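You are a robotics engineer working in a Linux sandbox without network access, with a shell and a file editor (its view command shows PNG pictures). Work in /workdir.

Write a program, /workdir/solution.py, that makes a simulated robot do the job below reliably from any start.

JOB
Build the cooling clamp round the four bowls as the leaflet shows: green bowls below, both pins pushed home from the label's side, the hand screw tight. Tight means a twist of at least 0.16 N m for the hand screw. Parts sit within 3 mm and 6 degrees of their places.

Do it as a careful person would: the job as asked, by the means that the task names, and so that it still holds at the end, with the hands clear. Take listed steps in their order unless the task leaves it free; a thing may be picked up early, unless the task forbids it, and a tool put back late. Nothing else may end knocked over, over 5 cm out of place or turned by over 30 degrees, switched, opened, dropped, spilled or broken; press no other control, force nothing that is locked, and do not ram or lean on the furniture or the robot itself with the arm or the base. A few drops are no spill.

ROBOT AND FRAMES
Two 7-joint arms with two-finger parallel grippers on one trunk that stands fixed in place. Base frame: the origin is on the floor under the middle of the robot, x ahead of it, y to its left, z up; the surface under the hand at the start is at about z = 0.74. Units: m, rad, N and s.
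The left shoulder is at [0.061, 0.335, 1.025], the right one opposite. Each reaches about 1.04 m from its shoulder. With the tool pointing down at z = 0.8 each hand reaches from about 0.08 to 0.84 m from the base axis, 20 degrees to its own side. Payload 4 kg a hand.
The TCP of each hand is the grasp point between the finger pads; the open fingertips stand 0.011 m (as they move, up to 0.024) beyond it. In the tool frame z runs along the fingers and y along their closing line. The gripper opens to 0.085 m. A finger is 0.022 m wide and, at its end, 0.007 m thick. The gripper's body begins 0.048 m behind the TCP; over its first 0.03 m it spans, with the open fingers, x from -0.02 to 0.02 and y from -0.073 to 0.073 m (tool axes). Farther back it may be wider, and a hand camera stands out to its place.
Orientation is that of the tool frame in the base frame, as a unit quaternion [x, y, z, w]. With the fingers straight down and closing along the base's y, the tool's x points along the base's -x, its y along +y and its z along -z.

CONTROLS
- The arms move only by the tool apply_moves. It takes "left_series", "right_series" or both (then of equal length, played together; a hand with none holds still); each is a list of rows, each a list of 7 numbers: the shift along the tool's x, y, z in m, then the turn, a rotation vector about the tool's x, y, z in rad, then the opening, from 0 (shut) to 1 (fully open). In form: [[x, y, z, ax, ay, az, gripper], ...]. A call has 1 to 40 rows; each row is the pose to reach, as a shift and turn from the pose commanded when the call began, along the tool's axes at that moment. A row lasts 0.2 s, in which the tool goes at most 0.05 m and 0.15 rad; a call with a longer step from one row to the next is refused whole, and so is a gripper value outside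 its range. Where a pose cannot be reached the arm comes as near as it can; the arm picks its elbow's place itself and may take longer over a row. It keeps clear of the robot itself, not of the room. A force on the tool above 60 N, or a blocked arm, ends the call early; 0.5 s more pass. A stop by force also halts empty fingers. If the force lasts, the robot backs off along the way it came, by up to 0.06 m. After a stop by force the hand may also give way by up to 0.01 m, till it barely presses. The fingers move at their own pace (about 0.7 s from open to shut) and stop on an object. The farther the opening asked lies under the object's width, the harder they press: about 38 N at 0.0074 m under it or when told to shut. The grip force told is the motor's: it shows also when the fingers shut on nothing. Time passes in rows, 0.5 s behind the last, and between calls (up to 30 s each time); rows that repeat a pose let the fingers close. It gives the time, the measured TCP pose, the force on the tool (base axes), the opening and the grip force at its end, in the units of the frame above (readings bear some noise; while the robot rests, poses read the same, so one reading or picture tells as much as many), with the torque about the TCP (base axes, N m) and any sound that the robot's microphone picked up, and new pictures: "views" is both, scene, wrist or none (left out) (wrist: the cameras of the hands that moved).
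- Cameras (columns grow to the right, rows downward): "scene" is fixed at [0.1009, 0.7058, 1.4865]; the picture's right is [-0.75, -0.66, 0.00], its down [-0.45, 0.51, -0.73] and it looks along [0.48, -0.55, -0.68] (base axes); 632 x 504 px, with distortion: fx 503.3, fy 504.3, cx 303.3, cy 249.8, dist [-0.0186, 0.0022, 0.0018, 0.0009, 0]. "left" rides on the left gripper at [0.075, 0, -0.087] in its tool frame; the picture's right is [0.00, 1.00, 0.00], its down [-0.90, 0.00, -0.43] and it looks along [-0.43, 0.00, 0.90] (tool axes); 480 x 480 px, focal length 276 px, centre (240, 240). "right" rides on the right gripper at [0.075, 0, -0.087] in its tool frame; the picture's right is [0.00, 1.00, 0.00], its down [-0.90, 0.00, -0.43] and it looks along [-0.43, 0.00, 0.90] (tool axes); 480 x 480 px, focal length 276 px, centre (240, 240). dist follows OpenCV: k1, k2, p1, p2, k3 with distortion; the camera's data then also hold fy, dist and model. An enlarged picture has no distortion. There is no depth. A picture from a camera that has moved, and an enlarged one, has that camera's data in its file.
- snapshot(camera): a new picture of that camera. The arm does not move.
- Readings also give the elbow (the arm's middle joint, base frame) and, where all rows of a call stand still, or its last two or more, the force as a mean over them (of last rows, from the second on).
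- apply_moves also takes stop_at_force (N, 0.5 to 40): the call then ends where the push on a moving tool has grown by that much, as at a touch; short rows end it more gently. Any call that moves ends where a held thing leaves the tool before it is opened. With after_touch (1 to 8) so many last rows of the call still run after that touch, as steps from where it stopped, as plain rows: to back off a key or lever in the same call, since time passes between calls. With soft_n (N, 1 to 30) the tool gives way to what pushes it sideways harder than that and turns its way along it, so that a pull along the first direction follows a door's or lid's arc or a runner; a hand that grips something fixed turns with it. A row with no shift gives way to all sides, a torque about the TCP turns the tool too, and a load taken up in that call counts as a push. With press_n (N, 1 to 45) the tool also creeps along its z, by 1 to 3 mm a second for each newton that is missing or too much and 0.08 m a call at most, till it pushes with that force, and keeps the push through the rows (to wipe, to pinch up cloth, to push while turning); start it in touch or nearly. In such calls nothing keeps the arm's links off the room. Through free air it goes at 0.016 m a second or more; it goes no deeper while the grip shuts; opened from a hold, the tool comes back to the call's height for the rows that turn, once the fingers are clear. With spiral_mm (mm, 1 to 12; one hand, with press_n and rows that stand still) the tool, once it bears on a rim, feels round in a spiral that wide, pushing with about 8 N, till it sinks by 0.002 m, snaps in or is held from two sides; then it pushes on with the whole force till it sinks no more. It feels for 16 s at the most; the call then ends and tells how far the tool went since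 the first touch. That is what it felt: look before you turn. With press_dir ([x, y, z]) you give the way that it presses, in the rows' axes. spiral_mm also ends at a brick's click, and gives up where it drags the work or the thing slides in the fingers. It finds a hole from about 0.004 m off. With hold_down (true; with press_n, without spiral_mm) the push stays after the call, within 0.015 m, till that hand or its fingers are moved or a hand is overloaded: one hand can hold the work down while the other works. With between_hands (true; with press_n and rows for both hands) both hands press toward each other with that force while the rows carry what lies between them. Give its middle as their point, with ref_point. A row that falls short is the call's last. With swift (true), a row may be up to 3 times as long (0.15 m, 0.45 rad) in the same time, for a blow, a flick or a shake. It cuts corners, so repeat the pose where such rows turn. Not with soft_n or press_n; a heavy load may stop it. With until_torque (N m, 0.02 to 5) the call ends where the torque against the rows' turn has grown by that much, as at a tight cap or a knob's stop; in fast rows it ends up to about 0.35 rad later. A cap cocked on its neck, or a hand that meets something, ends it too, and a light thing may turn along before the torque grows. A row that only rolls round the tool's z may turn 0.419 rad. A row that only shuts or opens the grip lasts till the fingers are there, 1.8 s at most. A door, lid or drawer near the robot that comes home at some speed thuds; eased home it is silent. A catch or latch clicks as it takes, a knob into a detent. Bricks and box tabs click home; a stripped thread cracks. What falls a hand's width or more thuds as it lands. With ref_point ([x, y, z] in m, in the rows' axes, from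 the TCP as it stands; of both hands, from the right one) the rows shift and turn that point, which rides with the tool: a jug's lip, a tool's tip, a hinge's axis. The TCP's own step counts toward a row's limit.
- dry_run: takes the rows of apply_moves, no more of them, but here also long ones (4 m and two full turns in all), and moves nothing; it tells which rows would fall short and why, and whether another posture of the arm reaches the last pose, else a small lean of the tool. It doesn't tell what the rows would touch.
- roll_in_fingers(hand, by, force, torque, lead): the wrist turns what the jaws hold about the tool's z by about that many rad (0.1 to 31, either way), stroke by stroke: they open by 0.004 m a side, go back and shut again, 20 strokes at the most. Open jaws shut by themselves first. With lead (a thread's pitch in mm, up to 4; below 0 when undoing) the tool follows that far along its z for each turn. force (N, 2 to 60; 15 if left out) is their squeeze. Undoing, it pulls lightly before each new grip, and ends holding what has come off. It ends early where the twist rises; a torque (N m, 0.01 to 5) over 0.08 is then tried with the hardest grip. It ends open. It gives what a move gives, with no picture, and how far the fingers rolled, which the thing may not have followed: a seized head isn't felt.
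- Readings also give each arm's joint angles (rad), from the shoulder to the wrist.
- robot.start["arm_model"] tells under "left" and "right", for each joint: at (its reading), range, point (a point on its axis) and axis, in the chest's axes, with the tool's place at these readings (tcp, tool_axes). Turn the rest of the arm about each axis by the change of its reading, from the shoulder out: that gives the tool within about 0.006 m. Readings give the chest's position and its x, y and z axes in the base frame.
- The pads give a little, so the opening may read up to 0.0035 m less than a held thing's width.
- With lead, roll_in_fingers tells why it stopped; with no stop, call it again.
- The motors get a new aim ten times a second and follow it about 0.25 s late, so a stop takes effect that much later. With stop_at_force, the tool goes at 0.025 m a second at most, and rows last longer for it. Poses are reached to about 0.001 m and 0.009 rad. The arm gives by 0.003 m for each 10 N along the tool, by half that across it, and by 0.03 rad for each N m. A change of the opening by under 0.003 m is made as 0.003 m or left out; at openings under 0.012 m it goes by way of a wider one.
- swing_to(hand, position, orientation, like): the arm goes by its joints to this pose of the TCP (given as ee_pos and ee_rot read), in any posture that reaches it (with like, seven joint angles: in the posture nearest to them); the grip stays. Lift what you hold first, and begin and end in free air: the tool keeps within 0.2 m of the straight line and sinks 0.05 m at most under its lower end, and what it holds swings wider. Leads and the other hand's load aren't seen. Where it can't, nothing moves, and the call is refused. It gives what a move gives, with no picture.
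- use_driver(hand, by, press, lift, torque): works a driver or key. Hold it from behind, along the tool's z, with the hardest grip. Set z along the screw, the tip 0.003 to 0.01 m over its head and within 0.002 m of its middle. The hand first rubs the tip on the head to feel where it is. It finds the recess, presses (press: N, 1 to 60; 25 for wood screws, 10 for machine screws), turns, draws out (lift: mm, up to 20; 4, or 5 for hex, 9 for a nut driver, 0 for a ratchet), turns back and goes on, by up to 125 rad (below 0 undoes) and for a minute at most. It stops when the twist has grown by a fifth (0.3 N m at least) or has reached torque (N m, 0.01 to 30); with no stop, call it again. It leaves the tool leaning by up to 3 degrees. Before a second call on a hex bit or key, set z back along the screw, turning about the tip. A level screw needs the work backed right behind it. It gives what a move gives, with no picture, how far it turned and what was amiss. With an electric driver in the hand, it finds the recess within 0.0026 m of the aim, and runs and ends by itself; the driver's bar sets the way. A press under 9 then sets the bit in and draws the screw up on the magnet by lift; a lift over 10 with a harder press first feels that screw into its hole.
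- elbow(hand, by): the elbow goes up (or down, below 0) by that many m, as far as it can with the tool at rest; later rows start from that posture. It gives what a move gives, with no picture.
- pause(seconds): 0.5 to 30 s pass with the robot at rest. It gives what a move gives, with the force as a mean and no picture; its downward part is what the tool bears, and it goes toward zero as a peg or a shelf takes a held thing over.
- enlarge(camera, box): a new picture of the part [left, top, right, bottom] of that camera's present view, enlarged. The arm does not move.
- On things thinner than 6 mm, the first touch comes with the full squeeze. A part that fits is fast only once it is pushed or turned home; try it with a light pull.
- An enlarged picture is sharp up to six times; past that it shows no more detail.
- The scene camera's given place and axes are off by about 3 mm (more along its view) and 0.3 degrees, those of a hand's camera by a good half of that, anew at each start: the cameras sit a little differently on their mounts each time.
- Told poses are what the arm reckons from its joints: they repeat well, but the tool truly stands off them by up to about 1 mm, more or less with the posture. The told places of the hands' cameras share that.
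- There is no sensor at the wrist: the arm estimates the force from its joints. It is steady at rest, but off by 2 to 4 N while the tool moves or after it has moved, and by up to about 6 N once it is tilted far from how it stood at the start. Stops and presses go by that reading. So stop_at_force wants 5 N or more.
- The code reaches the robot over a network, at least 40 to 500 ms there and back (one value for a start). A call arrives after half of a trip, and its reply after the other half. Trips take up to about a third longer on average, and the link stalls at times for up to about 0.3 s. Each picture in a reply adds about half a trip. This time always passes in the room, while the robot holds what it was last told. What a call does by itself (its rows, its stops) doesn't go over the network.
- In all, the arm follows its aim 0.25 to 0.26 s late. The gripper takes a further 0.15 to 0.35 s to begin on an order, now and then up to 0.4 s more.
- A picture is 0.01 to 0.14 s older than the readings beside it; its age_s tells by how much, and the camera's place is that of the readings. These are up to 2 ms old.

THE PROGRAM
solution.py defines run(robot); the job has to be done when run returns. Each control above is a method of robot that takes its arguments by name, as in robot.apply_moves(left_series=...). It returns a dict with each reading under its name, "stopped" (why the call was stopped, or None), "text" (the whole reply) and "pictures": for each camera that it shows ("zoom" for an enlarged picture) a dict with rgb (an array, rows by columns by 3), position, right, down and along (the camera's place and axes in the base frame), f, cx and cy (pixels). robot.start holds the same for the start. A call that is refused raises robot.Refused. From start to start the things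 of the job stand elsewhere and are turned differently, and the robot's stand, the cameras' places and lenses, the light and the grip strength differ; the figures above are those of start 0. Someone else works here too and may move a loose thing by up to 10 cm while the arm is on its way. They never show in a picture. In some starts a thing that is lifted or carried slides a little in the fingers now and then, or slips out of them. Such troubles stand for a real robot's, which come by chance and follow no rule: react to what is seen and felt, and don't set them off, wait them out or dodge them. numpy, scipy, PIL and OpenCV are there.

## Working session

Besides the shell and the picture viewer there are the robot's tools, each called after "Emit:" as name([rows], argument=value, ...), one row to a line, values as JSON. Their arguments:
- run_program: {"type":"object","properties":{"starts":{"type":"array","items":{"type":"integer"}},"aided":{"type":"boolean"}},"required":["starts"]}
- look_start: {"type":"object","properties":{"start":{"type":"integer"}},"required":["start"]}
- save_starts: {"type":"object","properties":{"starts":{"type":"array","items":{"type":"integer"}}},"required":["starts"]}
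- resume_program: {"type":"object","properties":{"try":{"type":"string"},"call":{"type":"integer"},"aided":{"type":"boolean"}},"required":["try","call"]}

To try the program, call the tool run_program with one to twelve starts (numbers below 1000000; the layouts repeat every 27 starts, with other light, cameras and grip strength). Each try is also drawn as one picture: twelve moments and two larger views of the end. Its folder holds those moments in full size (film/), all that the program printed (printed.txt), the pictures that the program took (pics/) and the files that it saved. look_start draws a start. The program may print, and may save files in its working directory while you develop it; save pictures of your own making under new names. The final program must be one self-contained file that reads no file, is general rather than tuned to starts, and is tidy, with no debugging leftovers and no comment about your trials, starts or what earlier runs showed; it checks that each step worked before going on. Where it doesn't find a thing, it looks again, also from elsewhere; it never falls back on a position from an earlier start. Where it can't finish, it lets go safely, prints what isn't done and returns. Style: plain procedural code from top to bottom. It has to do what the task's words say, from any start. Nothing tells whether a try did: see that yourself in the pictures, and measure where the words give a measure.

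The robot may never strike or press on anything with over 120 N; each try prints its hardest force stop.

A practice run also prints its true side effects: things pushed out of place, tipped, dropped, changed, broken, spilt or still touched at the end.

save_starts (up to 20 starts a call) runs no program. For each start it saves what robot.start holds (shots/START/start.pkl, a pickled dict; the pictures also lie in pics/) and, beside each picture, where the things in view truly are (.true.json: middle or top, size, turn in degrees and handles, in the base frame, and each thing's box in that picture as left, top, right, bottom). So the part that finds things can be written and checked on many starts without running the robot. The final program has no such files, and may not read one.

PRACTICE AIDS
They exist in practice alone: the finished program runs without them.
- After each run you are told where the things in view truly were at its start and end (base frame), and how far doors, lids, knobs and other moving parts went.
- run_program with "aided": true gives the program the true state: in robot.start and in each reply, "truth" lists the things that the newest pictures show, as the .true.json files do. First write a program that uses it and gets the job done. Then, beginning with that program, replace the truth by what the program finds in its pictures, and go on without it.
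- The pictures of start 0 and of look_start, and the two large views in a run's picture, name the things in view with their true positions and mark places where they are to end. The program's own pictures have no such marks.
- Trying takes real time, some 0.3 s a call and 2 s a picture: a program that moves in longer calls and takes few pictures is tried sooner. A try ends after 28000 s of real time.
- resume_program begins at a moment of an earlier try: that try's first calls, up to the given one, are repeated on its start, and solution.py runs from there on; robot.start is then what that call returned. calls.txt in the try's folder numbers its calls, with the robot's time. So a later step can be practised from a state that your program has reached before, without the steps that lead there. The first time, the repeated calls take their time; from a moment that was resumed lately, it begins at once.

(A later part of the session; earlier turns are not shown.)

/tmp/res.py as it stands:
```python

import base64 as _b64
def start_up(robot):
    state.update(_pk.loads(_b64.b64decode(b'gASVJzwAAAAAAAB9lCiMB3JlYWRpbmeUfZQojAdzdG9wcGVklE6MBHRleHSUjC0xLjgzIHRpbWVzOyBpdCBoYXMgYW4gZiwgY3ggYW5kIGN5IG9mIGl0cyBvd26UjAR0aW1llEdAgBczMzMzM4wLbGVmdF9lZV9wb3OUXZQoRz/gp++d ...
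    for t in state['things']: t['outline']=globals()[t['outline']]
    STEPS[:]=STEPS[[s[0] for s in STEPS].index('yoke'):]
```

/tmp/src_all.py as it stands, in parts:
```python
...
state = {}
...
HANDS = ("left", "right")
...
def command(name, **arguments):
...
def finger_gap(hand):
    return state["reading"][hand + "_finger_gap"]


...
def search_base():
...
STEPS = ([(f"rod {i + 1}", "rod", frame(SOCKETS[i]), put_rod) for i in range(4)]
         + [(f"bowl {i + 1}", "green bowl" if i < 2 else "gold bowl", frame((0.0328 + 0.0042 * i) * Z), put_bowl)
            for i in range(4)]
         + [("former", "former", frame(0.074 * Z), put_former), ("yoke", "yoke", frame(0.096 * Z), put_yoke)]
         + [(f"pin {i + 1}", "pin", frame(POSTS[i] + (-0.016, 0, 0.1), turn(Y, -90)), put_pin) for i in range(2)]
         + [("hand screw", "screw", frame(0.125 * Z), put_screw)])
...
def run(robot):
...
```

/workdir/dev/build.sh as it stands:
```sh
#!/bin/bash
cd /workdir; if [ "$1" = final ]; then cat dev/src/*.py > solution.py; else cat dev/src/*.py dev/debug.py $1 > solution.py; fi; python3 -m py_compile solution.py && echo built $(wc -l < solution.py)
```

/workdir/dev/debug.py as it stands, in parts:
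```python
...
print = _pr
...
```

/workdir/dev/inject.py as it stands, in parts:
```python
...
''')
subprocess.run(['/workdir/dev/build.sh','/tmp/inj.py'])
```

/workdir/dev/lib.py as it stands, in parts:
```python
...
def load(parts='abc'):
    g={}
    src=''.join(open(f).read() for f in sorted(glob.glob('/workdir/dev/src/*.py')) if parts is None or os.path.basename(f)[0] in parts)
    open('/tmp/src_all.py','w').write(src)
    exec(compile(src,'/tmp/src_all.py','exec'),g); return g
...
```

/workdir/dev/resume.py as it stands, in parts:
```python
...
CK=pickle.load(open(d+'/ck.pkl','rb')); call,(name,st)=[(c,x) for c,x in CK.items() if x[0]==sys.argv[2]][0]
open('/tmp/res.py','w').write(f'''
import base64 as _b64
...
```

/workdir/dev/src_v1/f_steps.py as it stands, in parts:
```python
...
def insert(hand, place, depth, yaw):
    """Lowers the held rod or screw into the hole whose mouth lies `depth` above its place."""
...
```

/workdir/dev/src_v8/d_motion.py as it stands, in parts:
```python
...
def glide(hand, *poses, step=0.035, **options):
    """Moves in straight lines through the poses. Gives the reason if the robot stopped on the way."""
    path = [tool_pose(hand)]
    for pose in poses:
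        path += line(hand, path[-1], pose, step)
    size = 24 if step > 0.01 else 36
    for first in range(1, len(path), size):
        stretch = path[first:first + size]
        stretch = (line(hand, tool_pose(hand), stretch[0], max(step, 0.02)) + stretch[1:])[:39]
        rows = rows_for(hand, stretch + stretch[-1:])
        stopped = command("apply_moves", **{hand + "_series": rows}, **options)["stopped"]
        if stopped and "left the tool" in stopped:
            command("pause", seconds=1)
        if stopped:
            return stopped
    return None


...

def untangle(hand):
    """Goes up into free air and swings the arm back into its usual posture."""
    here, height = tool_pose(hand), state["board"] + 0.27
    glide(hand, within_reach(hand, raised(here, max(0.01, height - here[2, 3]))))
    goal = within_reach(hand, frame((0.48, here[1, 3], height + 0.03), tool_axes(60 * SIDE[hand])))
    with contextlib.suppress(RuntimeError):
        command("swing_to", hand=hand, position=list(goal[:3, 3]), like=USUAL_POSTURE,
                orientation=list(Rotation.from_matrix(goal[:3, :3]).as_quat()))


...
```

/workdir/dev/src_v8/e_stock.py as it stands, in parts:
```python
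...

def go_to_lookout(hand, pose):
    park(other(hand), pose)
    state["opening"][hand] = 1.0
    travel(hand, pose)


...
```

Emit:
run_program(starts=[270024,270025,270026,270027,270028,270029,270030,270031,270032,270033,270034,270035])

```text
start 270024: the program ran to its end; ended at 1064 s after 504 calls; force stops 0; side effects: none; picture: runs/036_start270024/film.png
truly, at the start (base frame, m): guide rod middle [0.735, -0.145, 0.789], turned -90.0 degrees; guide rod middle [0.735, -0.2, 0.789], turned -90.0 degrees; guide rod middle [0.735, -0.255, 0.789], turned -90.0 degrees; guide rod middle [0.735, -0.31, 0.789], turned -90.0 degrees; green foil bowl middle [0.773, 0.467, 0.769], turned 64.0 degrees; green foil bowl middle [0.538, 0.247, 0.769], turned -90.0 degrees; gold foil bowl middle [0.702, 0.247, 0.769], turned -90.0 degrees; gold foil bowl middle [0.477, 0.451, 0.769], turned 57.0 degrees; wooden former middle [0.625, -0.22, 0.78], turned -90.0 degrees; yoke bar middle [0.71, 0.03, 0.759], turned -90.0 degrees; locking pin middle [0.519, -0.155, 0.767], turned -90.0 degrees; locking pin middle [0.519, -0.22, 0.767], turned -90.0 degrees; hand screw middle [0.505, -0.3, 0.777], turned 90.0 degrees; clamp base middle [0.545, 0.03, 0.815], turned -90.0 degrees; clamp parts board middle [0.62, 0.03, 0.759], turned -90.0 degrees
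truly, at the end (base frame, m): guide rod middle [0.597, -0.019, 0.799], turned -80.0 degrees; guide rod middle [0.596, 0.084, 0.799], turned -99.0 degrees; guide rod middle [0.493, 0.083, 0.799], turned -90.0 degrees; guide rod middle [0.494, -0.02, 0.799], turned -90.0 degrees; gold foil bowl middle [0.543, 0.033, 0.791], turned 124.0 degrees; wooden former middle [0.545, 0.033, 0.806], turned -91.0 degrees; yoke bar middle [0.545, 0.031, 0.851], turned -89.0 degrees; locking pin middle [0.545, -0.07, 0.862], turned -89.0 degrees; locking pin middle [0.543, 0.134, 0.862], turned -90.0 degrees; hand screw middle [0.545, 0.031, 0.857], turned 121.0 degrees
The clamp is built and the hand screw is tight.

start 270025: the program ran to its end; ended at 1092 s after 516 calls; force stops 0; side effects: none; picture: runs/036_start270025/film.png
truly, at the start (base frame, m): guide rod middle [0.735, -0.095, 0.789], turned -90.0 degrees; guide rod middle [0.735, -0.15, 0.789], turned -90.0 degrees; guide rod middle [0.735, -0.205, 0.789], turned -90.0 degrees; guide rod middle [0.735, -0.26, 0.789], turned -90.0 degrees; green foil bowl middle [0.73, 0.536, 0.768], turned -171.0 degrees; green foil bowl middle [0.476, 0.301, 0.769], turned -82.0 degrees; gold foil bowl middle [0.648, 0.303, 0.769], turned 82.0 degrees; gold foil bowl middle [0.558, 0.513, 0.769], turned 97.0 degrees; wooden former middle [0.625, -0.17, 0.78], turned -90.0 degrees; yoke bar middle [0.71, 0.08, 0.759], turned -90.0 degrees; locking pin middle [0.519, -0.105, 0.767], turned -90.0 degrees; locking pin middle [0.519, -0.17, 0.767], turned -90.0 degrees; hand screw middle [0.505, -0.25, 0.777], turned 90.0 degrees; clamp base middle [0.545, 0.08, 0.815], turned -90.0 degrees; clamp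 parts board middle [0.62, 0.08, 0.759], turned -90.0 degrees
truly, at the end (base frame, m): guide rod middle [0.598, 0.032, 0.799], turned -79.0 degrees; guide rod middle [0.598, 0.135, 0.799], turned -100.0 degrees; guide rod middle [0.494, 0.134, 0.799], turned -90.0 degrees; guide rod middle [0.495, 0.031, 0.799], turned -90.0 degrees; green foil bowl middle [0.546, 0.082, 0.783], turned 178.0 degrees; green foil bowl middle [0.547, 0.082, 0.779], turned -123.0 degrees; gold foil bowl middle [0.546, 0.083, 0.791], turned 144.0 degrees; gold foil bowl middle [0.546, 0.083, 0.787], turned 149.0 degrees; wooden former middle [0.546, 0.083, 0.806], turned -86.0 degrees; yoke bar middle [0.546, 0.082, 0.851], turned -89.0 degrees; locking pin middle [0.546, -0.019, 0.862], turned -90.0 degrees; locking pin middle [0.545, 0.185, 0.862], turned -89.0 degrees; hand screw middle [0.546, 0.082, 0.857], turned 121.0 degrees
The clamp is built and the hand screw is tight.

start 270026: the program ran to its end; ended at 1087 s after 507 calls; force stops 0; side effects: none; picture: runs/036_start270026/film.png
truly, at the start (base frame, m): guide rod middle [0.735, 0.005, 0.789], turned -90.0 degrees; guide rod middle [0.735, -0.05, 0.789], turned -90.0 degrees; guide rod middle [0.735, -0.105, 0.789], turned -90.0 degrees; guide rod middle [0.735, -0.16, 0.789], turned -90.0 degrees; green foil bowl middle [0.643, 0.595, 0.769], turned 43.0 degrees; green foil bowl middle [0.423, 0.409, 0.763], turned -90.0 degrees; gold foil bowl middle [0.702, 0.397, 0.769], turned -90.0 degrees; gold foil bowl middle [0.445, 0.593, 0.767], turned -74.0 degrees; wooden former middle [0.625, -0.07, 0.78], turned -90.0 degrees; yoke bar middle [0.71, 0.18, 0.759], turned -90.0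 degrees; locking pin middle [0.519, -0.005, 0.767], turned -90.0 degrees; locking pin middle [0.519, -0.07, 0.767], turned -90.0 degrees; hand screw middle [0.505, -0.15, 0.777], turned 90.0 degrees; clamp base middle [0.545, 0.18, 0.815], turned -90.0 degrees; clamp parts board middle [0.62, 0.18, 0.759], turned -90.0 degrees
truly, at the end (base frame, m): guide rod middle [0.596, 0.13, 0.799], turned -63.0 degrees; guide rod middle [0.596, 0.233, 0.799], turned -40.0 degrees; guide rod middle [0.493, 0.233, 0.799], turned -75.0 degrees; guide rod middle [0.494, 0.13, 0.799], turned -89.0 degrees; green foil bowl middle [0.545, 0.181, 0.783], turned 12.0 degrees; green foil bowl middle [0.545, 0.18, 0.779], turned -111.0 degrees; gold foil bowl middle [0.545, 0.181, 0.787], turned -136.0 degrees; gold foil bowl middle [0.545, 0.181, 0.791], turned -75.0 degrees; wooden former middle [0.545, 0.181, 0.806], turned -89.0 degrees; yoke bar middle [0.545, 0.181, 0.851], turned -90.0 degrees; locking pin middle [0.544, 0.079, 0.862], turned -90.0 degrees; locking pin middle [0.544, 0.283, 0.862], turned -90.0 degrees; hand screw middle [0.545, 0.181, 0.857], turned 122.0 degrees
The clamp is built and the hand screw is tight.

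start 270027: the program ran to its end; ended at 1001 s after 507 calls; force stops 0; side effects: none; picture: runs/036_start270027/film.png
truly, at the start (base frame, m): guide rod middle [0.735, -0.145, 0.789], turned -90.0 degrees; guide rod middle [0.735, -0.2, 0.789], turned -90.0 degrees; guide rod middle [0.735, -0.255, 0.789], turned -90.0 degrees; guide rod middle [0.735, -0.31, 0.789], turned -90.0 degrees; green foil bowl middle [0.733, 0.433, 0.769], turned -118.0 degrees; green foil bowl middle [0.486, 0.25, 0.769], turned 102.0 degrees; gold foil bowl middle [0.702, 0.247, 0.769], turned -90.0 degrees; gold foil bowl middle [0.504, 0.447, 0.769], turned 123.0 degrees; wooden former middle [0.625, -0.22, 0.78], turned -90.0 degrees; yoke bar middle [0.71, 0.03, 0.759], turned -90.0 degrees; locking pin middle [0.519, -0.155, 0.767], turned -90.0 degrees; locking pin middle [0.519, -0.22, 0.767], turned -90.0 degrees; hand screw middle [0.505, -0.3, 0.777], turned 90.0 degrees; clamp base middle [0.545, 0.03, 0.815], turned -90.0 degrees; clamp parts board middle [0.62, 0.03, 0.759], turned -90.0 degrees
truly, at the end (base frame, m): guide rod middle [0.596, -0.019, 0.799], turned -80.0 degrees; guide rod middle [0.596, 0.084, 0.799], turned -99.0 degrees; guide rod middle [0.493, 0.083, 0.799], turned -90.0 degrees; guide rod middle [0.493, -0.019, 0.799], turned -90.0 degrees; green foil bowl middle [0.544, 0.033, 0.783], turned -115.0 degrees; green foil bowl middle [0.544, 0.032, 0.779], turned 64.0 degrees; gold foil bowl middle [0.544, 0.033, 0.788], turned -38.0 degrees; gold foil bowl middle [0.544, 0.033, 0.793], turned -169.0 degrees; wooden former middle [0.544, 0.033, 0.808], turned -88.0 degrees; yoke bar middle [0.545, 0.032,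 0.851], turned -90.0 degrees; locking pin middle [0.544, -0.07, 0.862], turned -90.0 degrees; locking pin middle [0.544, 0.134, 0.862], turned -90.0 degrees; hand screw middle [0.545, 0.032, 0.858], turned 121.0 degrees
The clamp is built and the hand screw is tight.

start 270028: the program ran to its end; ended at 1197 s after 519 calls; force stops 0; side effects: none; picture: runs/036_start270028/film.png
truly, at the start (base frame, m): guide rod middle [0.735, -0.095, 0.789], turned -90.0 degrees; guide rod middle [0.735, -0.15, 0.789], turned -90.0 degrees; guide rod middle [0.735, -0.205, 0.789], turned -90.0 degrees; guide rod middle [0.735, -0.26, 0.789], turned -90.0 degrees; green foil bowl middle [0.751, 0.526, 0.769], turned -129.0 degrees; green foil bowl middle [0.538, 0.297, 0.769], turned -90.0 degrees; gold foil bowl middle [0.702, 0.297, 0.769], turned -90.0 degrees; gold foil bowl middle [0.447, 0.507, 0.767], turned 31.0 degrees; wooden former middle [0.625, -0.17, 0.78], turned -90.0 degrees; yoke bar middle [0.71, 0.08, 0.759], turned -90.0 degrees; locking pin middle [0.519, -0.105, 0.767], turned -90.0 degrees; locking pin middle [0.519, -0.17, 0.767], turned -90.0 degrees; hand screw middle [0.505, -0.25, 0.777], turned 90.0 degrees; clamp base middle [0.545, 0.08, 0.815], turned -90.0 degrees; clamp parts board middle [0.62, 0.08, 0.759], turned -90.0 degrees
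truly, at the end (base frame, m): guide rod middle [0.596, 0.034, 0.799], turned -79.0 degrees; guide rod middle [0.596, 0.136, 0.799], turned -102.0 degrees; guide rod middle [0.493, 0.136, 0.799], turned -90.0 degrees; guide rod middle [0.494, 0.033, 0.799], turned -90.0 degrees; green foil bowl middle [0.544, 0.085, 0.783], turned -122.0 degrees; green foil bowl middle [0.545, 0.085, 0.779], turned -32.0 degrees; gold foil bowl middle [0.544, 0.085, 0.788], turned -44.0 degrees; gold foil bowl middle [0.545, 0.085, 0.792], turned -42.0 degrees; wooden former middle [0.545, 0.084, 0.807], turned -89.0 degrees; yoke bar middle [0.545, 0.085, 0.851], turned -90.0 degrees; locking pin middle [0.544, -0.017, 0.862], turned -90.0 degrees; locking pin middle [0.543, 0.187, 0.862], turned -89.0 degrees; hand screw middle [0.545, 0.085, 0.857], turned 121.0 degrees; relay middle [0.555, 0.825, 0.762], turned -90.0 degrees
The clamp is built and the hand screw is tight.

start 270029: the program ran to its end; ended at 1022 s after 504 calls; force stops 0; side effects: none; picture: runs/036_start270029/film.png
truly, at the start (base frame, m): guide rod middle [0.735, -0.095, 0.789], turned -90.0 degrees; guide rod middle [0.735, -0.15, 0.789], turned -90.0 degrees; guide rod middle [0.735, -0.205, 0.789], turned -90.0 degrees; guide rod middle [0.735, -0.26, 0.789], turned -90.0 degrees; green foil bowl middle [0.779, 0.5, 0.769], turned -121.0 degrees; green foil bowl middle [0.538, 0.297, 0.769], turned -90.0 degrees; gold foil bowl middle [0.702, 0.297, 0.769], turned -90.0 degrees; gold foil bowl middle [0.513, 0.48, 0.769], turned 173.0 degrees; wooden former middle [0.625, -0.17, 0.78], turned -90.0 degrees; yoke bar middle [0.71, 0.08, 0.759], turned -90.0 degrees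; locking pin middle [0.519, -0.105, 0.767], turned -90.0 degrees; locking pin middle [0.519, -0.17, 0.767], turned -90.0 degrees; hand screw middle [0.505, -0.25, 0.777], turned 90.0 degrees; clamp base middle [0.545, 0.08, 0.815], turned -90.0 degrees; clamp parts board middle [0.62, 0.08, 0.759], turned -90.0 degrees; cooling clamp leaflet middle [0.89, 0.08, 0.873], turned -90.0 degrees
truly, at the end (base frame, m): guide rod middle [0.598, 0.03, 0.799], turned -79.0 degrees; guide rod middle [0.597, 0.133, 0.799], turned -99.0 degrees; guide rod middle [0.494, 0.132, 0.799], turned -89.0 degrees; guide rod middle [0.495, 0.029, 0.799], turned -89.0 degrees; green foil bowl middle [0.547, 0.081, 0.783], turned -108.0 degrees; green foil bowl middle [0.547, 0.081, 0.779], turned -112.0 degrees; gold foil bowl middle [0.547, 0.081, 0.787], turned -47.0 degrees; gold foil bowl middle [0.547, 0.081, 0.791], turned -135.0 degrees; wooden former middle [0.547, 0.082, 0.806], turned -89.0 degrees; yoke bar middle [0.546, 0.082, 0.851], turned -89.0 degrees; locking pin middle [0.546, -0.021, 0.862], turned -89.0 degrees; locking pin middle [0.544, 0.183, 0.862], turned -90.0 degrees; hand screw middle [0.546, 0.082, 0.857], turned 122.0 degrees
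Trying again: the green bowl is no longer where it was.
The clamp is built and the hand screw is tight.

start 270030: the program ran to its end; ended at 1314 s after 702 calls; force stops 0; side effects: none; picture: runs/036_start270030/film.png
truly, at the start (base frame, m): guide rod middle [0.735, 0.005, 0.789], turned -90.0 degrees; guide rod middle [0.735, -0.05, 0.789], turned -90.0 degrees; guide rod middle [0.735, -0.105, 0.789], turned -90.0 degrees; guide rod middle [0.735, -0.16, 0.789], turned -90.0 degrees; green foil bowl middle [0.783, 0.595, 0.769], turned -38.0 degrees; green foil bowl middle [0.538, 0.397, 0.769], turned -90.0 degrees; gold foil bowl middle [0.702, 0.397, 0.769], turned -90.0 degrees; gold foil bowl middle [0.538, 0.559, 0.769], turned -90.0 degrees; wooden former middle [0.625, -0.07, 0.78], turned -90.0 degrees; yoke bar middle [0.71, 0.18, 0.759], turned -90.0 degrees; locking pin middle [0.519, -0.005, 0.767], turned -90.0 degrees; locking pin middle [0.519, -0.07, 0.767], turned -90.0 degrees; hand screw middle [0.505, -0.15, 0.777], turned 90.0 degrees; clamp base middle [0.545, 0.18, 0.815], turned -90.0 degrees; clamp parts board middle [0.62, 0.18, 0.759], turned -90.0 degrees
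truly, at the end (base frame, m): guide rod middle [0.599, 0.133, 0.799], turned -82.0 degrees; guide rod middle [0.602, 0.236, 0.799], turned -32.0 degrees; guide rod middle [0.499, 0.239, 0.799], turned -92.0 degrees; guide rod middle [0.496, 0.136, 0.799], turned -92.0 degrees; green foil bowl middle [0.549, 0.185, 0.783], turned -25.0 degrees; green foil bowl middle [0.549, 0.185, 0.779], turned -29.0 degrees; gold foil bowl middle [0.549, 0.186, 0.787], turned -53.0 degrees; gold foil bowl middle [0.549, 0.187, 0.791], turned -52.0 degrees; wooden former middle [0.55, 0.186, 0.806], turned -91.0 degrees; yoke bar middle [0.549, 0.185, 0.851], turned -92.0 degrees; locking pin middle [0.545, 0.084, 0.862], turned -94.0 degrees; locking pin middle [0.546, 0.289, 0.862], turned -93.0 degrees; hand screw middle [0.505, -0.15, 0.777], turned 90.0 degrees
The pin is not quite in its place.
The pin is not quite in its place.
The pin is not quite in its place.
The pin is not quite in its place.
The pin is not quite in its place.
The pin is not quite in its place.
The pin is not quite in its place.
The pin is not quite in its place.
The pin is not quite in its place.
The pin is not quite in its place.
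The pin is not quite in its place.
The pin is not quite in its place.
Not done: pin 2, hand screw, tightening the hand screw.

start 270031: the program ran to its end; ended at 1119 s after 509 calls; force stops 0; side effects: none; picture: runs/036_start270031/film.png
truly, at the start (base frame, m): guide rod middle [0.735, -0.045, 0.789], turned -90.0 degrees; guide rod middle [0.735, -0.1, 0.789], turned -90.0 degrees; guide rod middle [0.735, -0.155, 0.789], turned -90.0 degrees; guide rod middle [0.735, -0.21, 0.789], turned -90.0 degrees; green foil bowl middle [0.777, 0.557, 0.769], turned 39.0 degrees; green foil bowl middle [0.538, 0.347, 0.769], turned -90.0 degrees; gold foil bowl middle [0.702, 0.347, 0.769], turned -90.0 degrees; gold foil bowl middle [0.559, 0.598, 0.765], turned 73.0 degrees; wooden former middle [0.625, -0.12, 0.78], turned -90.0 degrees; yoke bar middle [0.71, 0.13, 0.759], turned -90.0 degrees; locking pin middle [0.519, -0.055, 0.767], turned -90.0 degrees; locking pin middle [0.519, -0.12, 0.767], turned -90.0 degrees; hand screw middle [0.505, -0.2, 0.777], turned 90.0 degrees; clamp base middle [0.545, 0.13, 0.815], turned -90.0 degrees; clamp parts board middle [0.62, 0.13, 0.759], turned -90.0 degrees; cooling clamp leaflet middle [0.89, 0.13, 0.873], turned -90.0 degrees
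truly, at the end (base frame, m): guide rod middle [0.596, 0.079, 0.799], turned -80.0 degrees; guide rod middle [0.596, 0.182, 0.799], turned -100.0 degrees; guide rod middle [0.493, 0.182, 0.799], turned -90.0 degrees; guide rod middle [0.493, 0.079, 0.799], turned -90.0 degrees; green foil bowl middle [0.545, 0.131, 0.783], turned 31.0 degrees; green foil bowl middle [0.545, 0.13, 0.779], turned -30.0 degrees; gold foil bowl middle [0.545, 0.131, 0.787], turned -57.0 degrees; gold foil bowl middle [0.545, 0.131, 0.791], turned 95.0 degrees; wooden former middle [0.545, 0.131, 0.806], turned -91.0 degrees; yoke bar middle [0.545, 0.13, 0.851], turned -90.0 degrees; locking pin middle [0.544, 0.029, 0.862], turned -90.0 degrees; locking pin middle [0.544, 0.233, 0.862], turned -90.0 degrees; hand screw middle [0.545, 0.13, 0.857], turned 122.0 degrees
The clamp is built and the hand screw is tight.

start 270032: the program ran to its end; ended at 1168 s after 504 calls; force stops 0; side effects: none; picture: runs/036_start270032/film.png
truly, at the start (base frame, m): guide rod middle [0.735, -0.095, 0.789], turned -90.0 degrees; guide rod middle [0.735, -0.15, 0.789], turned -90.0 degrees; guide rod middle [0.735, -0.205, 0.789], turned -90.0 degrees; guide rod middle [0.735, -0.26, 0.789], turned -90.0 degrees; green foil bowl middle [0.735, 0.455, 0.769], turned 4.0 degrees; green foil bowl middle [0.493, 0.313, 0.769], turned 0.0 degrees; gold foil bowl middle [0.702, 0.297, 0.769], turned -90.0 degrees; gold foil bowl middle [0.541, 0.498, 0.769], turned -50.0 degrees; wooden former middle [0.625, -0.17, 0.78], turned -90.0 degrees; yoke bar middle [0.71, 0.08, 0.759], turned -90.0 degrees; locking pin middle [0.519, -0.105, 0.767], turned -90.0 degrees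; locking pin middle [0.519, -0.17, 0.767], turned -90.0 degrees; hand screw middle [0.505, -0.25, 0.777], turned 90.0 degrees; clamp base middle [0.545, 0.08, 0.815], turned -90.0 degrees; clamp parts board middle [0.62, 0.08, 0.759], turned -90.0 degrees
truly, at the end (base frame, m): guide rod middle [0.597, 0.03, 0.799], turned -70.0 degrees; guide rod middle [0.597, 0.134, 0.8], turned -99.0 degrees; guide rod middle [0.493, 0.133, 0.8], turned -90.0 degrees; guide rod middle [0.494, 0.03, 0.799], turned -89.0 degrees; green foil bowl middle [0.545, 0.085, 0.784], turned -3.0 degrees; green foil bowl middle [0.545, 0.085, 0.779], turned 72.0 degrees; gold foil bowl middle [0.545, 0.086, 0.789], turned -48.0 degrees; gold foil bowl middle [0.544, 0.085, 0.794], turned -1.0 degrees; wooden former middle [0.545, 0.085, 0.809], turned -92.0 degrees; yoke bar middle [0.545, 0.082, 0.852], turned -89.0 degrees; locking pin middle [0.545, -0.02, 0.862], turned -90.0 degrees; locking pin middle [0.544, 0.184, 0.862], turned -90.0 degrees; hand screw middle [0.546, 0.082, 0.858], turned 123.0 degrees
The clamp is built and the hand screw is tight.

start 270033: the program ran to its end; ended at 1114 s after 512 calls; force stops 0; side effects: none; picture: runs/036_start270033/film.png
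truly, at the start (base frame, m): guide rod middle [0.735, -0.095, 0.789], turned -90.0 degrees; guide rod middle [0.735, -0.15, 0.789], turned -90.0 degrees; guide rod middle [0.735, -0.205, 0.789], turned -90.0 degrees; guide rod middle [0.735, -0.26, 0.789], turned -90.0 degrees; green foil bowl middle [0.748, 0.467, 0.769], turned 151.0 degrees; green foil bowl middle [0.538, 0.297, 0.769], turned -90.0 degrees; gold foil bowl middle [0.702, 0.297, 0.769], turned -90.0 degrees; gold foil bowl middle [0.456, 0.462, 0.769], turned 75.0 degrees; wooden former middle [0.625, -0.17, 0.78], turned -90.0 degrees; yoke bar middle [0.71, 0.08, 0.759], turned -90.0 degrees; locking pin middle [0.519, -0.105, 0.767], turned -90.0 degrees; locking pin middle [0.519, -0.17, 0.767], turned -90.0 degrees; hand screw middle [0.505, -0.25, 0.777], turned 90.0 degrees; clamp base middle [0.545, 0.08, 0.815], turned -90.0 degrees; clamp parts board middle [0.62, 0.08, 0.759], turned -90.0 degrees
truly, at the end (base frame, m): guide rod middle [0.599, 0.032, 0.799], turned -69.0 degrees; guide rod middle [0.597, 0.135, 0.799], turned -99.0 degrees; guide rod middle [0.494, 0.134, 0.799], turned -90.0 degrees; guide rod middle [0.496, 0.031, 0.799], turned -90.0 degrees; green foil bowl middle [0.547, 0.083, 0.783], turned 162.0 degrees; green foil bowl middle [0.546, 0.083, 0.779], turned -110.0 degrees; gold foil bowl middle [0.547, 0.083, 0.787], turned -48.0 degrees; gold foil bowl middle [0.547, 0.083, 0.791], turned 135.0 degrees; wooden former middle [0.547, 0.083, 0.806], turned -89.0 degrees; yoke bar middle [0.546, 0.083, 0.851], turned -89.0 degrees; locking pin middle [0.547, -0.019, 0.862], turned -90.0 degrees; locking pin middle [0.544, 0.185, 0.862], turned -90.0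 degrees; hand screw middle [0.546, 0.083, 0.857], turned 121.0 degrees
The clamp is built and the hand screw is tight.

start 270034: the program ran to its end; ended at 1003 s after 524 calls; force stops 0; side effects: none; picture: runs/036_start270034/film.png
truly, at the start (base frame, m): guide rod middle [0.735, -0.095, 0.789], turned -90.0 degrees; guide rod middle [0.735, -0.15, 0.789], turned -90.0 degrees; guide rod middle [0.735, -0.205, 0.789], turned -90.0 degrees; guide rod middle [0.735, -0.26, 0.789], turned -90.0 degrees; green foil bowl middle [0.748, 0.527, 0.769], turned -12.0 degrees; green foil bowl middle [0.538, 0.297, 0.769], turned -90.0 degrees; gold foil bowl middle [0.702, 0.297, 0.769], turned -90.0 degrees; gold foil bowl middle [0.509, 0.497, 0.769], turned -127.0 degrees; wooden former middle [0.625, -0.17, 0.78], turned -90.0 degrees; yoke bar middle [0.71, 0.08, 0.759], turned -90.0 degrees; locking pin middle [0.519, -0.105, 0.767], turned -90.0 degrees; locking pin middle [0.519, -0.17, 0.767], turned -90.0 degrees; hand screw middle [0.505, -0.25, 0.777], turned 90.0 degrees; clamp base middle [0.545, 0.08, 0.815], turned -90.0 degrees; clamp parts board middle [0.62, 0.08, 0.759], turned -90.0 degrees
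truly, at the end (base frame, m): guide rod middle [0.597, 0.03, 0.799], turned -80.0 degrees; guide rod middle [0.597, 0.133, 0.799], turned -96.0 degrees; guide rod middle [0.494, 0.133, 0.799], turned -82.0 degrees; guide rod middle [0.494, 0.03, 0.799], turned -89.0 degrees; green foil bowl middle [0.545, 0.081, 0.783], turned 8.0 degrees; green foil bowl middle [0.545, 0.081, 0.779], turned -26.0 degrees; gold foil bowl middle [0.545, 0.081, 0.787], turned -47.0 degrees; gold foil bowl middle [0.545, 0.081, 0.791], turned 164.0 degrees; wooden former middle [0.544, 0.081, 0.806], turned -89.0 degrees; yoke bar middle [0.545, 0.082, 0.851], turned -89.0 degrees; locking pin middle [0.545, -0.02, 0.862], turned -90.0 degrees; locking pin middle [0.544, 0.184, 0.862], turned -90.0 degrees; hand screw middle [0.545, 0.082, 0.857], turned 122.0 degrees
The clamp is built and the hand screw is tight.

start 270035: the program ran to its end; ended at 1016 s after 516 calls; force stops 0; side effects: none; picture: runs/036_start270035/film.png
truly, at the start (base frame, m): guide rod middle [0.735, 0.005, 0.789], turned -90.0 degrees; guide rod middle [0.735, -0.05, 0.789], turned -90.0 degrees; guide rod middle [0.735, -0.105, 0.789], turned -90.0 degrees; guide rod middle [0.735, -0.16, 0.789], turned -90.0 degrees; green foil bowl middle [0.748, 0.569, 0.769], turned -25.0 degrees; green foil bowl middle [0.446, 0.404, 0.767], turned -92.0 degrees; gold foil bowl middle [0.702, 0.397, 0.769], turned -90.0 degrees; gold foil bowl middle [0.522, 0.586, 0.769], turned -58.0 degrees; wooden former middle [0.625, -0.07, 0.78], turned -90.0 degrees; yoke bar middle [0.716, 0.146, 0.759], turned -78.0 degrees; locking pin middle [0.519, -0.005, 0.767], turned -90.0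 degrees; locking pin middle [0.519, -0.07, 0.767], turned -90.0 degrees; hand screw middle [0.505, -0.15, 0.777], turned 90.0 degrees; clamp base middle [0.545, 0.18, 0.815], turned -90.0 degrees; clamp parts board middle [0.62, 0.18, 0.759], turned -90.0 degrees; cooling clamp leaflet middle [0.89, 0.18, 0.873], turned -90.0 degrees
truly, at the end (base frame, m): guide rod middle [0.596, 0.13, 0.799], turned -80.0 degrees; guide rod middle [0.596, 0.233, 0.799], turned -30.0 degrees; guide rod middle [0.493, 0.233, 0.799], turned -90.0 degrees; guide rod middle [0.493, 0.13, 0.799], turned -90.0 degrees; green foil bowl middle [0.545, 0.181, 0.783], turned -25.0 degrees; green foil bowl middle [0.545, 0.181, 0.779], turned 123.0 degrees; gold foil bowl middle [0.545, 0.182, 0.787], turned -53.0 degrees; gold foil bowl middle [0.545, 0.182, 0.791], turned -21.0 degrees; wooden former middle [0.545, 0.181, 0.806], turned -89.0 degrees; yoke bar middle [0.545, 0.182, 0.851], turned -90.0 degrees; locking pin middle [0.544, 0.079, 0.862], turned -91.0 degrees; locking pin middle [0.544, 0.283, 0.862], turned -90.0 degrees; hand screw middle [0.545, 0.182, 0.857], turned 63.0 degrees
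The clamp is built and the hand screw is tight.
```

```bash
cd /workdir; cat dev/pm.py; ls runs/036_start270030/pics | tail -5; awk '{print $1,$2,$4}' runs/036_start270030/calls.txt | sed -n '395,520p' | tr '\n' ';' | sed 's/apply_moves/m/g'
```

```text
"""python3 dev/pm.py RUN.START from to [size] [cols] : montage of the program's own pictures -> /tmp/a.png"""
import sys,glob,cv2,numpy as np,os
r,s=sys.argv[1].split('.'); d=glob.glob(f'/workdir/runs/{int(r):03d}_start{s}')[0]
fs=sorted(glob.glob(d+'/pics/*.png'),key=lambda f:int(os.path.basename(f).split('_')[0]))
if ',' in sys.argv[2]:
    want=[int(x) for x in sys.argv[2].split(',') if x]; fs=[f for f in fs if int(os.path.basename(f).split('_')[0]) in want]
else: fs=[f for f in fs if int(sys.argv[2])<=int(os.path.basename(f).split('_')[0])<=int(sys.argv[3])]
S=int(sys.argv[4]) if len(sys.argv)>4 else 240; C=int(sys.argv[5]) if len(sys.argv)>5 else 6
im=[]
for f in fs:
    a=cv2.resize(cv2.imread(f),(S,S),interpolation=cv2.INTER_AREA); cv2.putText(a,os.path.basename(f)[:-4],(3,14),0,.5,(0,255,255),1); im.append(a)
while len(im)%C: im.append(np.zeros((S,S,3),np.uint8))
cv2.imwrite('/tmp/a.png',np.vstack([np.hstack(im[i:i+C]) for i in range(0,len(im),C)])); print(len(fs))
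737_zoom.png
760_right.json
760_right.png
761_zoom.json
761_zoom.png
395 636.2 snapshot;396 636.3 enlarge;397 639.5 m;398 639.5 snapshot;399 639.8 enlarge;400 640.0 dry_run;401 646.0 m;402 646.1 enlarge;403 648.0 m;404 648.0 enlarge;405 649.5 m;406 650.5 m;407 653.0 m;408 654.8 m;409 656.8 m;410 656.9 dry_run;411 661.9 m;412 662.0 snapshot;413 663.0 m;414 663.2 dry_run;415 669.8 m;416 672.8 m;417 672.8 snapshot;418 673.0 enlarge;419 673.1 enlarge;420 679.3 m;421 682.5 m;422 685.1 m;423 686.2 m;424 687.2 m;425 688.4 m;426 689.3 m;427 690.5 m;428 691.4 m;429 691.5 enlarge;430 691.7 snapshot;431 692.7 m;432 693.7 m;433 696.2 m;434 697.6 m;435 697.6 snapshot;436 697.8 enlarge;437 701.1 m;438 702.5 m;439 704.7 m;440 706.2 m;441 708.2 m;442 709.5 m;443 710.5 m;444 712.9 m;445 716.8 m;446 719.1 m;447 721.1 m;448 723.5 m;449 729.1 m;450 731.0 m;451 731.2 dry_run;452 736.8 m;453 738.2 m;454 738.3 snapshot;455 738.5 enlarge;456 744.2 m;457 745.6 m;458 751.2 m;459 753.1 m;460 756.5 m;461 759.0 m;462 760.2 m;463 761.1 m;464 762.3 m;465 764.2 m;466 765.6 m;467 766.5 m;468 769.4 m;469 771.6 m;470 774.3 m;471 776.3 m;472 778.5 m;473 784.2 m;474 786.1 m;475 786.3 dry_run;476 791.9 m;477 793.3 m;478 793.4 snapshot;479 793.5 enlarge;480 799.2 m;481 800.3 m;482 806.0 m;483 807.9 m;484 811.3 m;485 813.8 m;486 815.0 m;487 816.1 m;488 817.8 m;489 819.1 m;490 822.2 m;491 824.1 m;492 826.9 m;493 828.8 m;494 831.0 m;495 836.6 m;496 838.6 m;497 838.7 dry_run;498 844.4 m;499 845.7 m;500 845.8 snapshot;501 845.9 enlarge;502 851.6 m;503 853.0 m;504 858.6 m;505 860.5 m;506 863.9 m;507 866.5 m;508 867.6 m;509 868.8 m;510 869.7 m;511 871.0 m;512 872.4 m;513 873.3 m;514 876.4 m;515 878.1 m;516 880.9 m;517 883.0 m;518 885.2 m;519 890.8 m;520 892.8 m;
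```

View /workdir/runs/036_start270030/film.png

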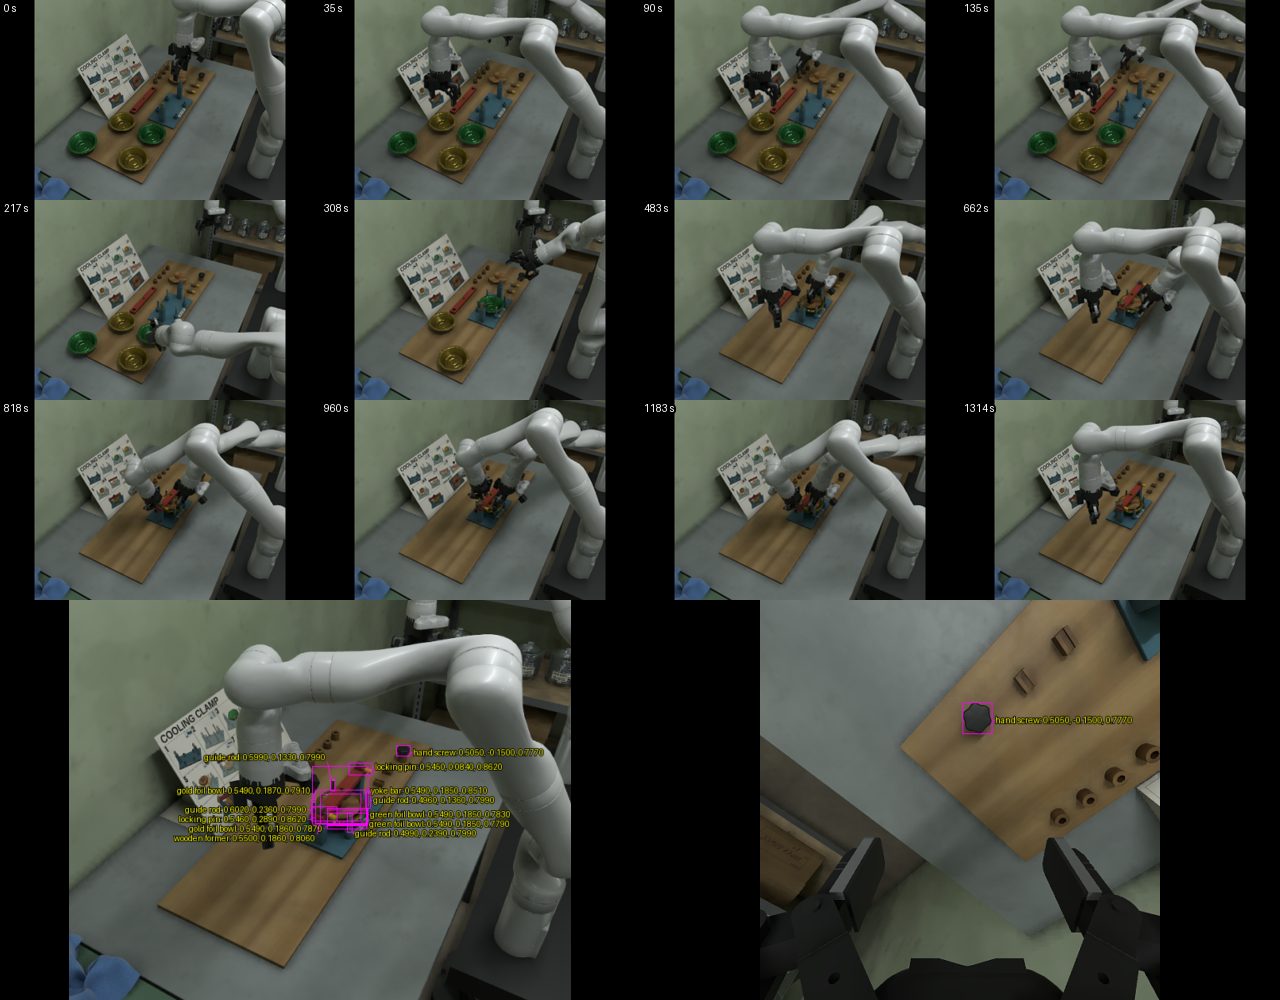

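```bash
cd /workdir; ls runs/036_start270030/pics | grep png | sort -n | tail -42 | tr '\n' ' '; python3 dev/pm.py 36.270030 $(ls runs/036_start270030/pics | grep zoom.png | sort -n | tail -14 | cut -d_ -f1 | head -8 | tr '\n' ',') 0 320 4; python3 - <<'E'
import cv2,numpy as np,glob
a=cv2.imread('/tmp/a.png'); fs=sorted(glob.glob('/workdir/runs/036_start270030/film/*.png'))[8:10]; print(fs)
b=np.hstack([cv2.resize(cv2.imread(f),(640,510)) for f in fs]); cv2.imwrite('/tmp/a.png',np.vstack([a,b]))
E
```

```text
417_zoom.png 418_right.png 423_right.png 424_zoom.png 442_right.png 443_zoom.png 445_right.png 446_zoom.png 449_zoom.png 451_zoom.png 460_right.png 465_left.png 466_zoom.png 467_zoom.png 477_zoom.png 478_right.png 484_right.png 485_zoom.png 504_right.png 505_zoom.png 529_right.png 530_zoom.png 552_right.png 553_zoom.png 576_right.png 577_zoom.png 598_right.png 599_zoom.png 621_right.png 622_zoom.png 645_right.png 646_zoom.png 669_right.png 670_zoom.png 692_right.png 693_zoom.png 714_right.png 715_zoom.png 736_right.png 737_zoom.png 760_right.png 761_zoom.png 8
['/workdir/runs/036_start270030/film/08_818s.png', '/workdir/runs/036_start270030/film/09_960s.png']
```

View /tmp/a.png

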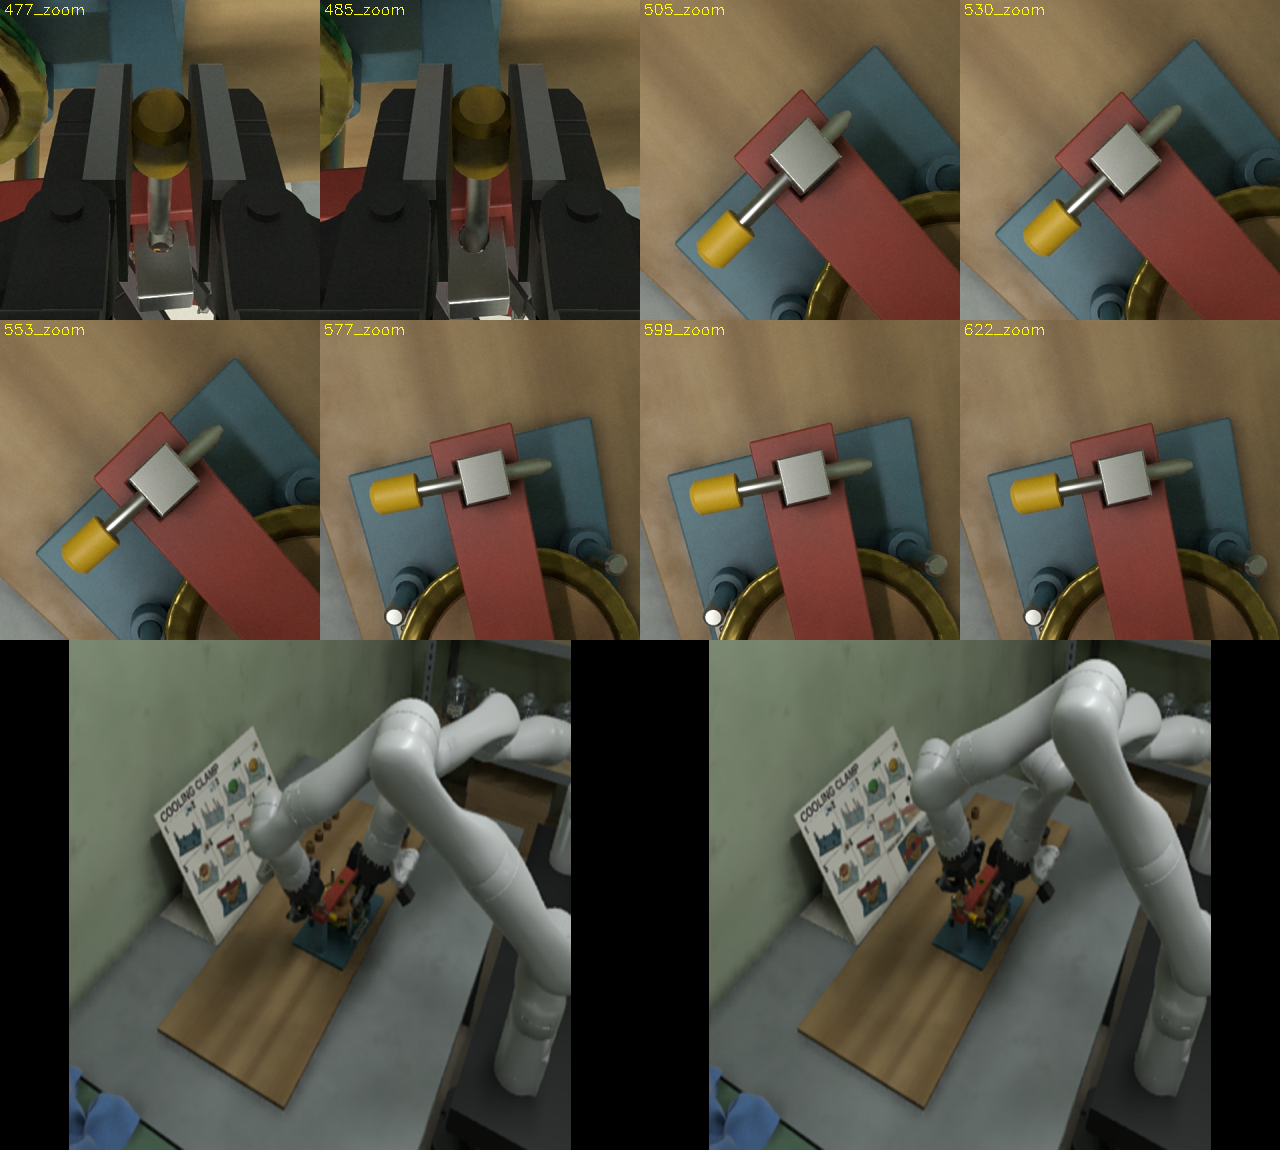

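Emit:
save_starts(starts=[270030,270032])

```text
shots/270030: start.pkl, pics/000_scene.true.json, pics/000_right.true.json, pics/000_left.true.json
shots/270032: start.pkl, pics/000_scene.true.json, pics/000_right.true.json, pics/000_left.true.json
```

```bash
cd /workdir; cat > dev/resume2.py <<'E'
"""python3 dev/resume2.py START 'step name' [extra.py] : goes on from that step of a final-build run (hands empty)"""
import sys; sys.path.insert(0,'/workdir/dev')
from lib import *
import base64,subprocess
g=load(None); S=pickle.load(open(f'/workdir/shots/{sys.argv[1]}/start.pkl','rb')); name=sys.argv[2]
class Stop(Exception): pass
def stop(*a,**k): raise Stop
class R: start=S
g['go_to_lookout']=stop; g['untangle']=lambda h:None
try: g['start_up'](R)
except Stop: pass
st={k:v for k,v in g['state'].items() if k not in('robot','reading')}
i=[s[0] for s in g['STEPS']].index(name); st['built']=[(s[1],s[2]) for s in g['STEPS'][:i]]
open('/tmp/res.py','w').write(f'''
import base64 as _b64
STEPS[:]=STEPS[{i}:]
def start_up(robot):
    state.update(_pk.loads(_b64.b64decode({base64.b64encode(pickle.dumps(st))!r}))); state['robot']=robot; state['reading']=dict(robot.start)
    command('pause',seconds=.5)
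    for h in HANDS: state['opening'][h]=min(1,finger_gap(h)/.085)
    search_base()
'''+(open(sys.argv[3]).read() if len(sys.argv)>3 else ''))
subprocess.run(['/workdir/dev/build.sh','/tmp/res.py'])
E
cat > dev/pc.py <<'E'
"""python3 dev/pc.py RUN.START from to : picture numbers with their calls"""
import sys,glob,os
r,s=sys.argv[1].split('.'); d=glob.glob(f'/workdir/runs/{int(r):03d}_start{s}')[0]
P=sorted((int(os.path.basename(f).split('_')[0]),os.path.basename(f)[:-4]) for f in glob.glob(d+'/pics/*.png')); P=[p for p in P if p[0]>0]
C=[l.split() for l in open(d+'/calls.txt') if l.split()[-1] in('snapshot','enlarge')]
print(len(P),len(C),[(p[1],c[0]) for p,c in zip(P,C) if int(sys.argv[2])<=p[0]<=int(sys.argv[3])])
E
python3 dev/pc.py 36.270032 270 345; python3 dev/pm.py 36.270032 270 345 200 6; python3 dev/pc.py 36.270030 500 535
```

```text
147 147 [('279_left', '239'), ('280_zoom', '240'), ('282_left', '242'), ('283_zoom', '243'), ('286_zoom', '246'), ('288_zoom', '248'), ('299_left', '258'), ('300_zoom', '259'), ('302_zoom', '261'), ('318_left', '275'), ('319_zoom', '276'), ('322_right', '279'), ('323_zoom', '280'), ('326_zoom', '283'), ('328_zoom', '285'), ('338_right', '294'), ('339_zoom', '295'), ('341_zoom', '297')]
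18
157 157 [('504_right', '454'), ('505_zoom', '455'), ('529_right', '478'), ('530_zoom', '479')]
```

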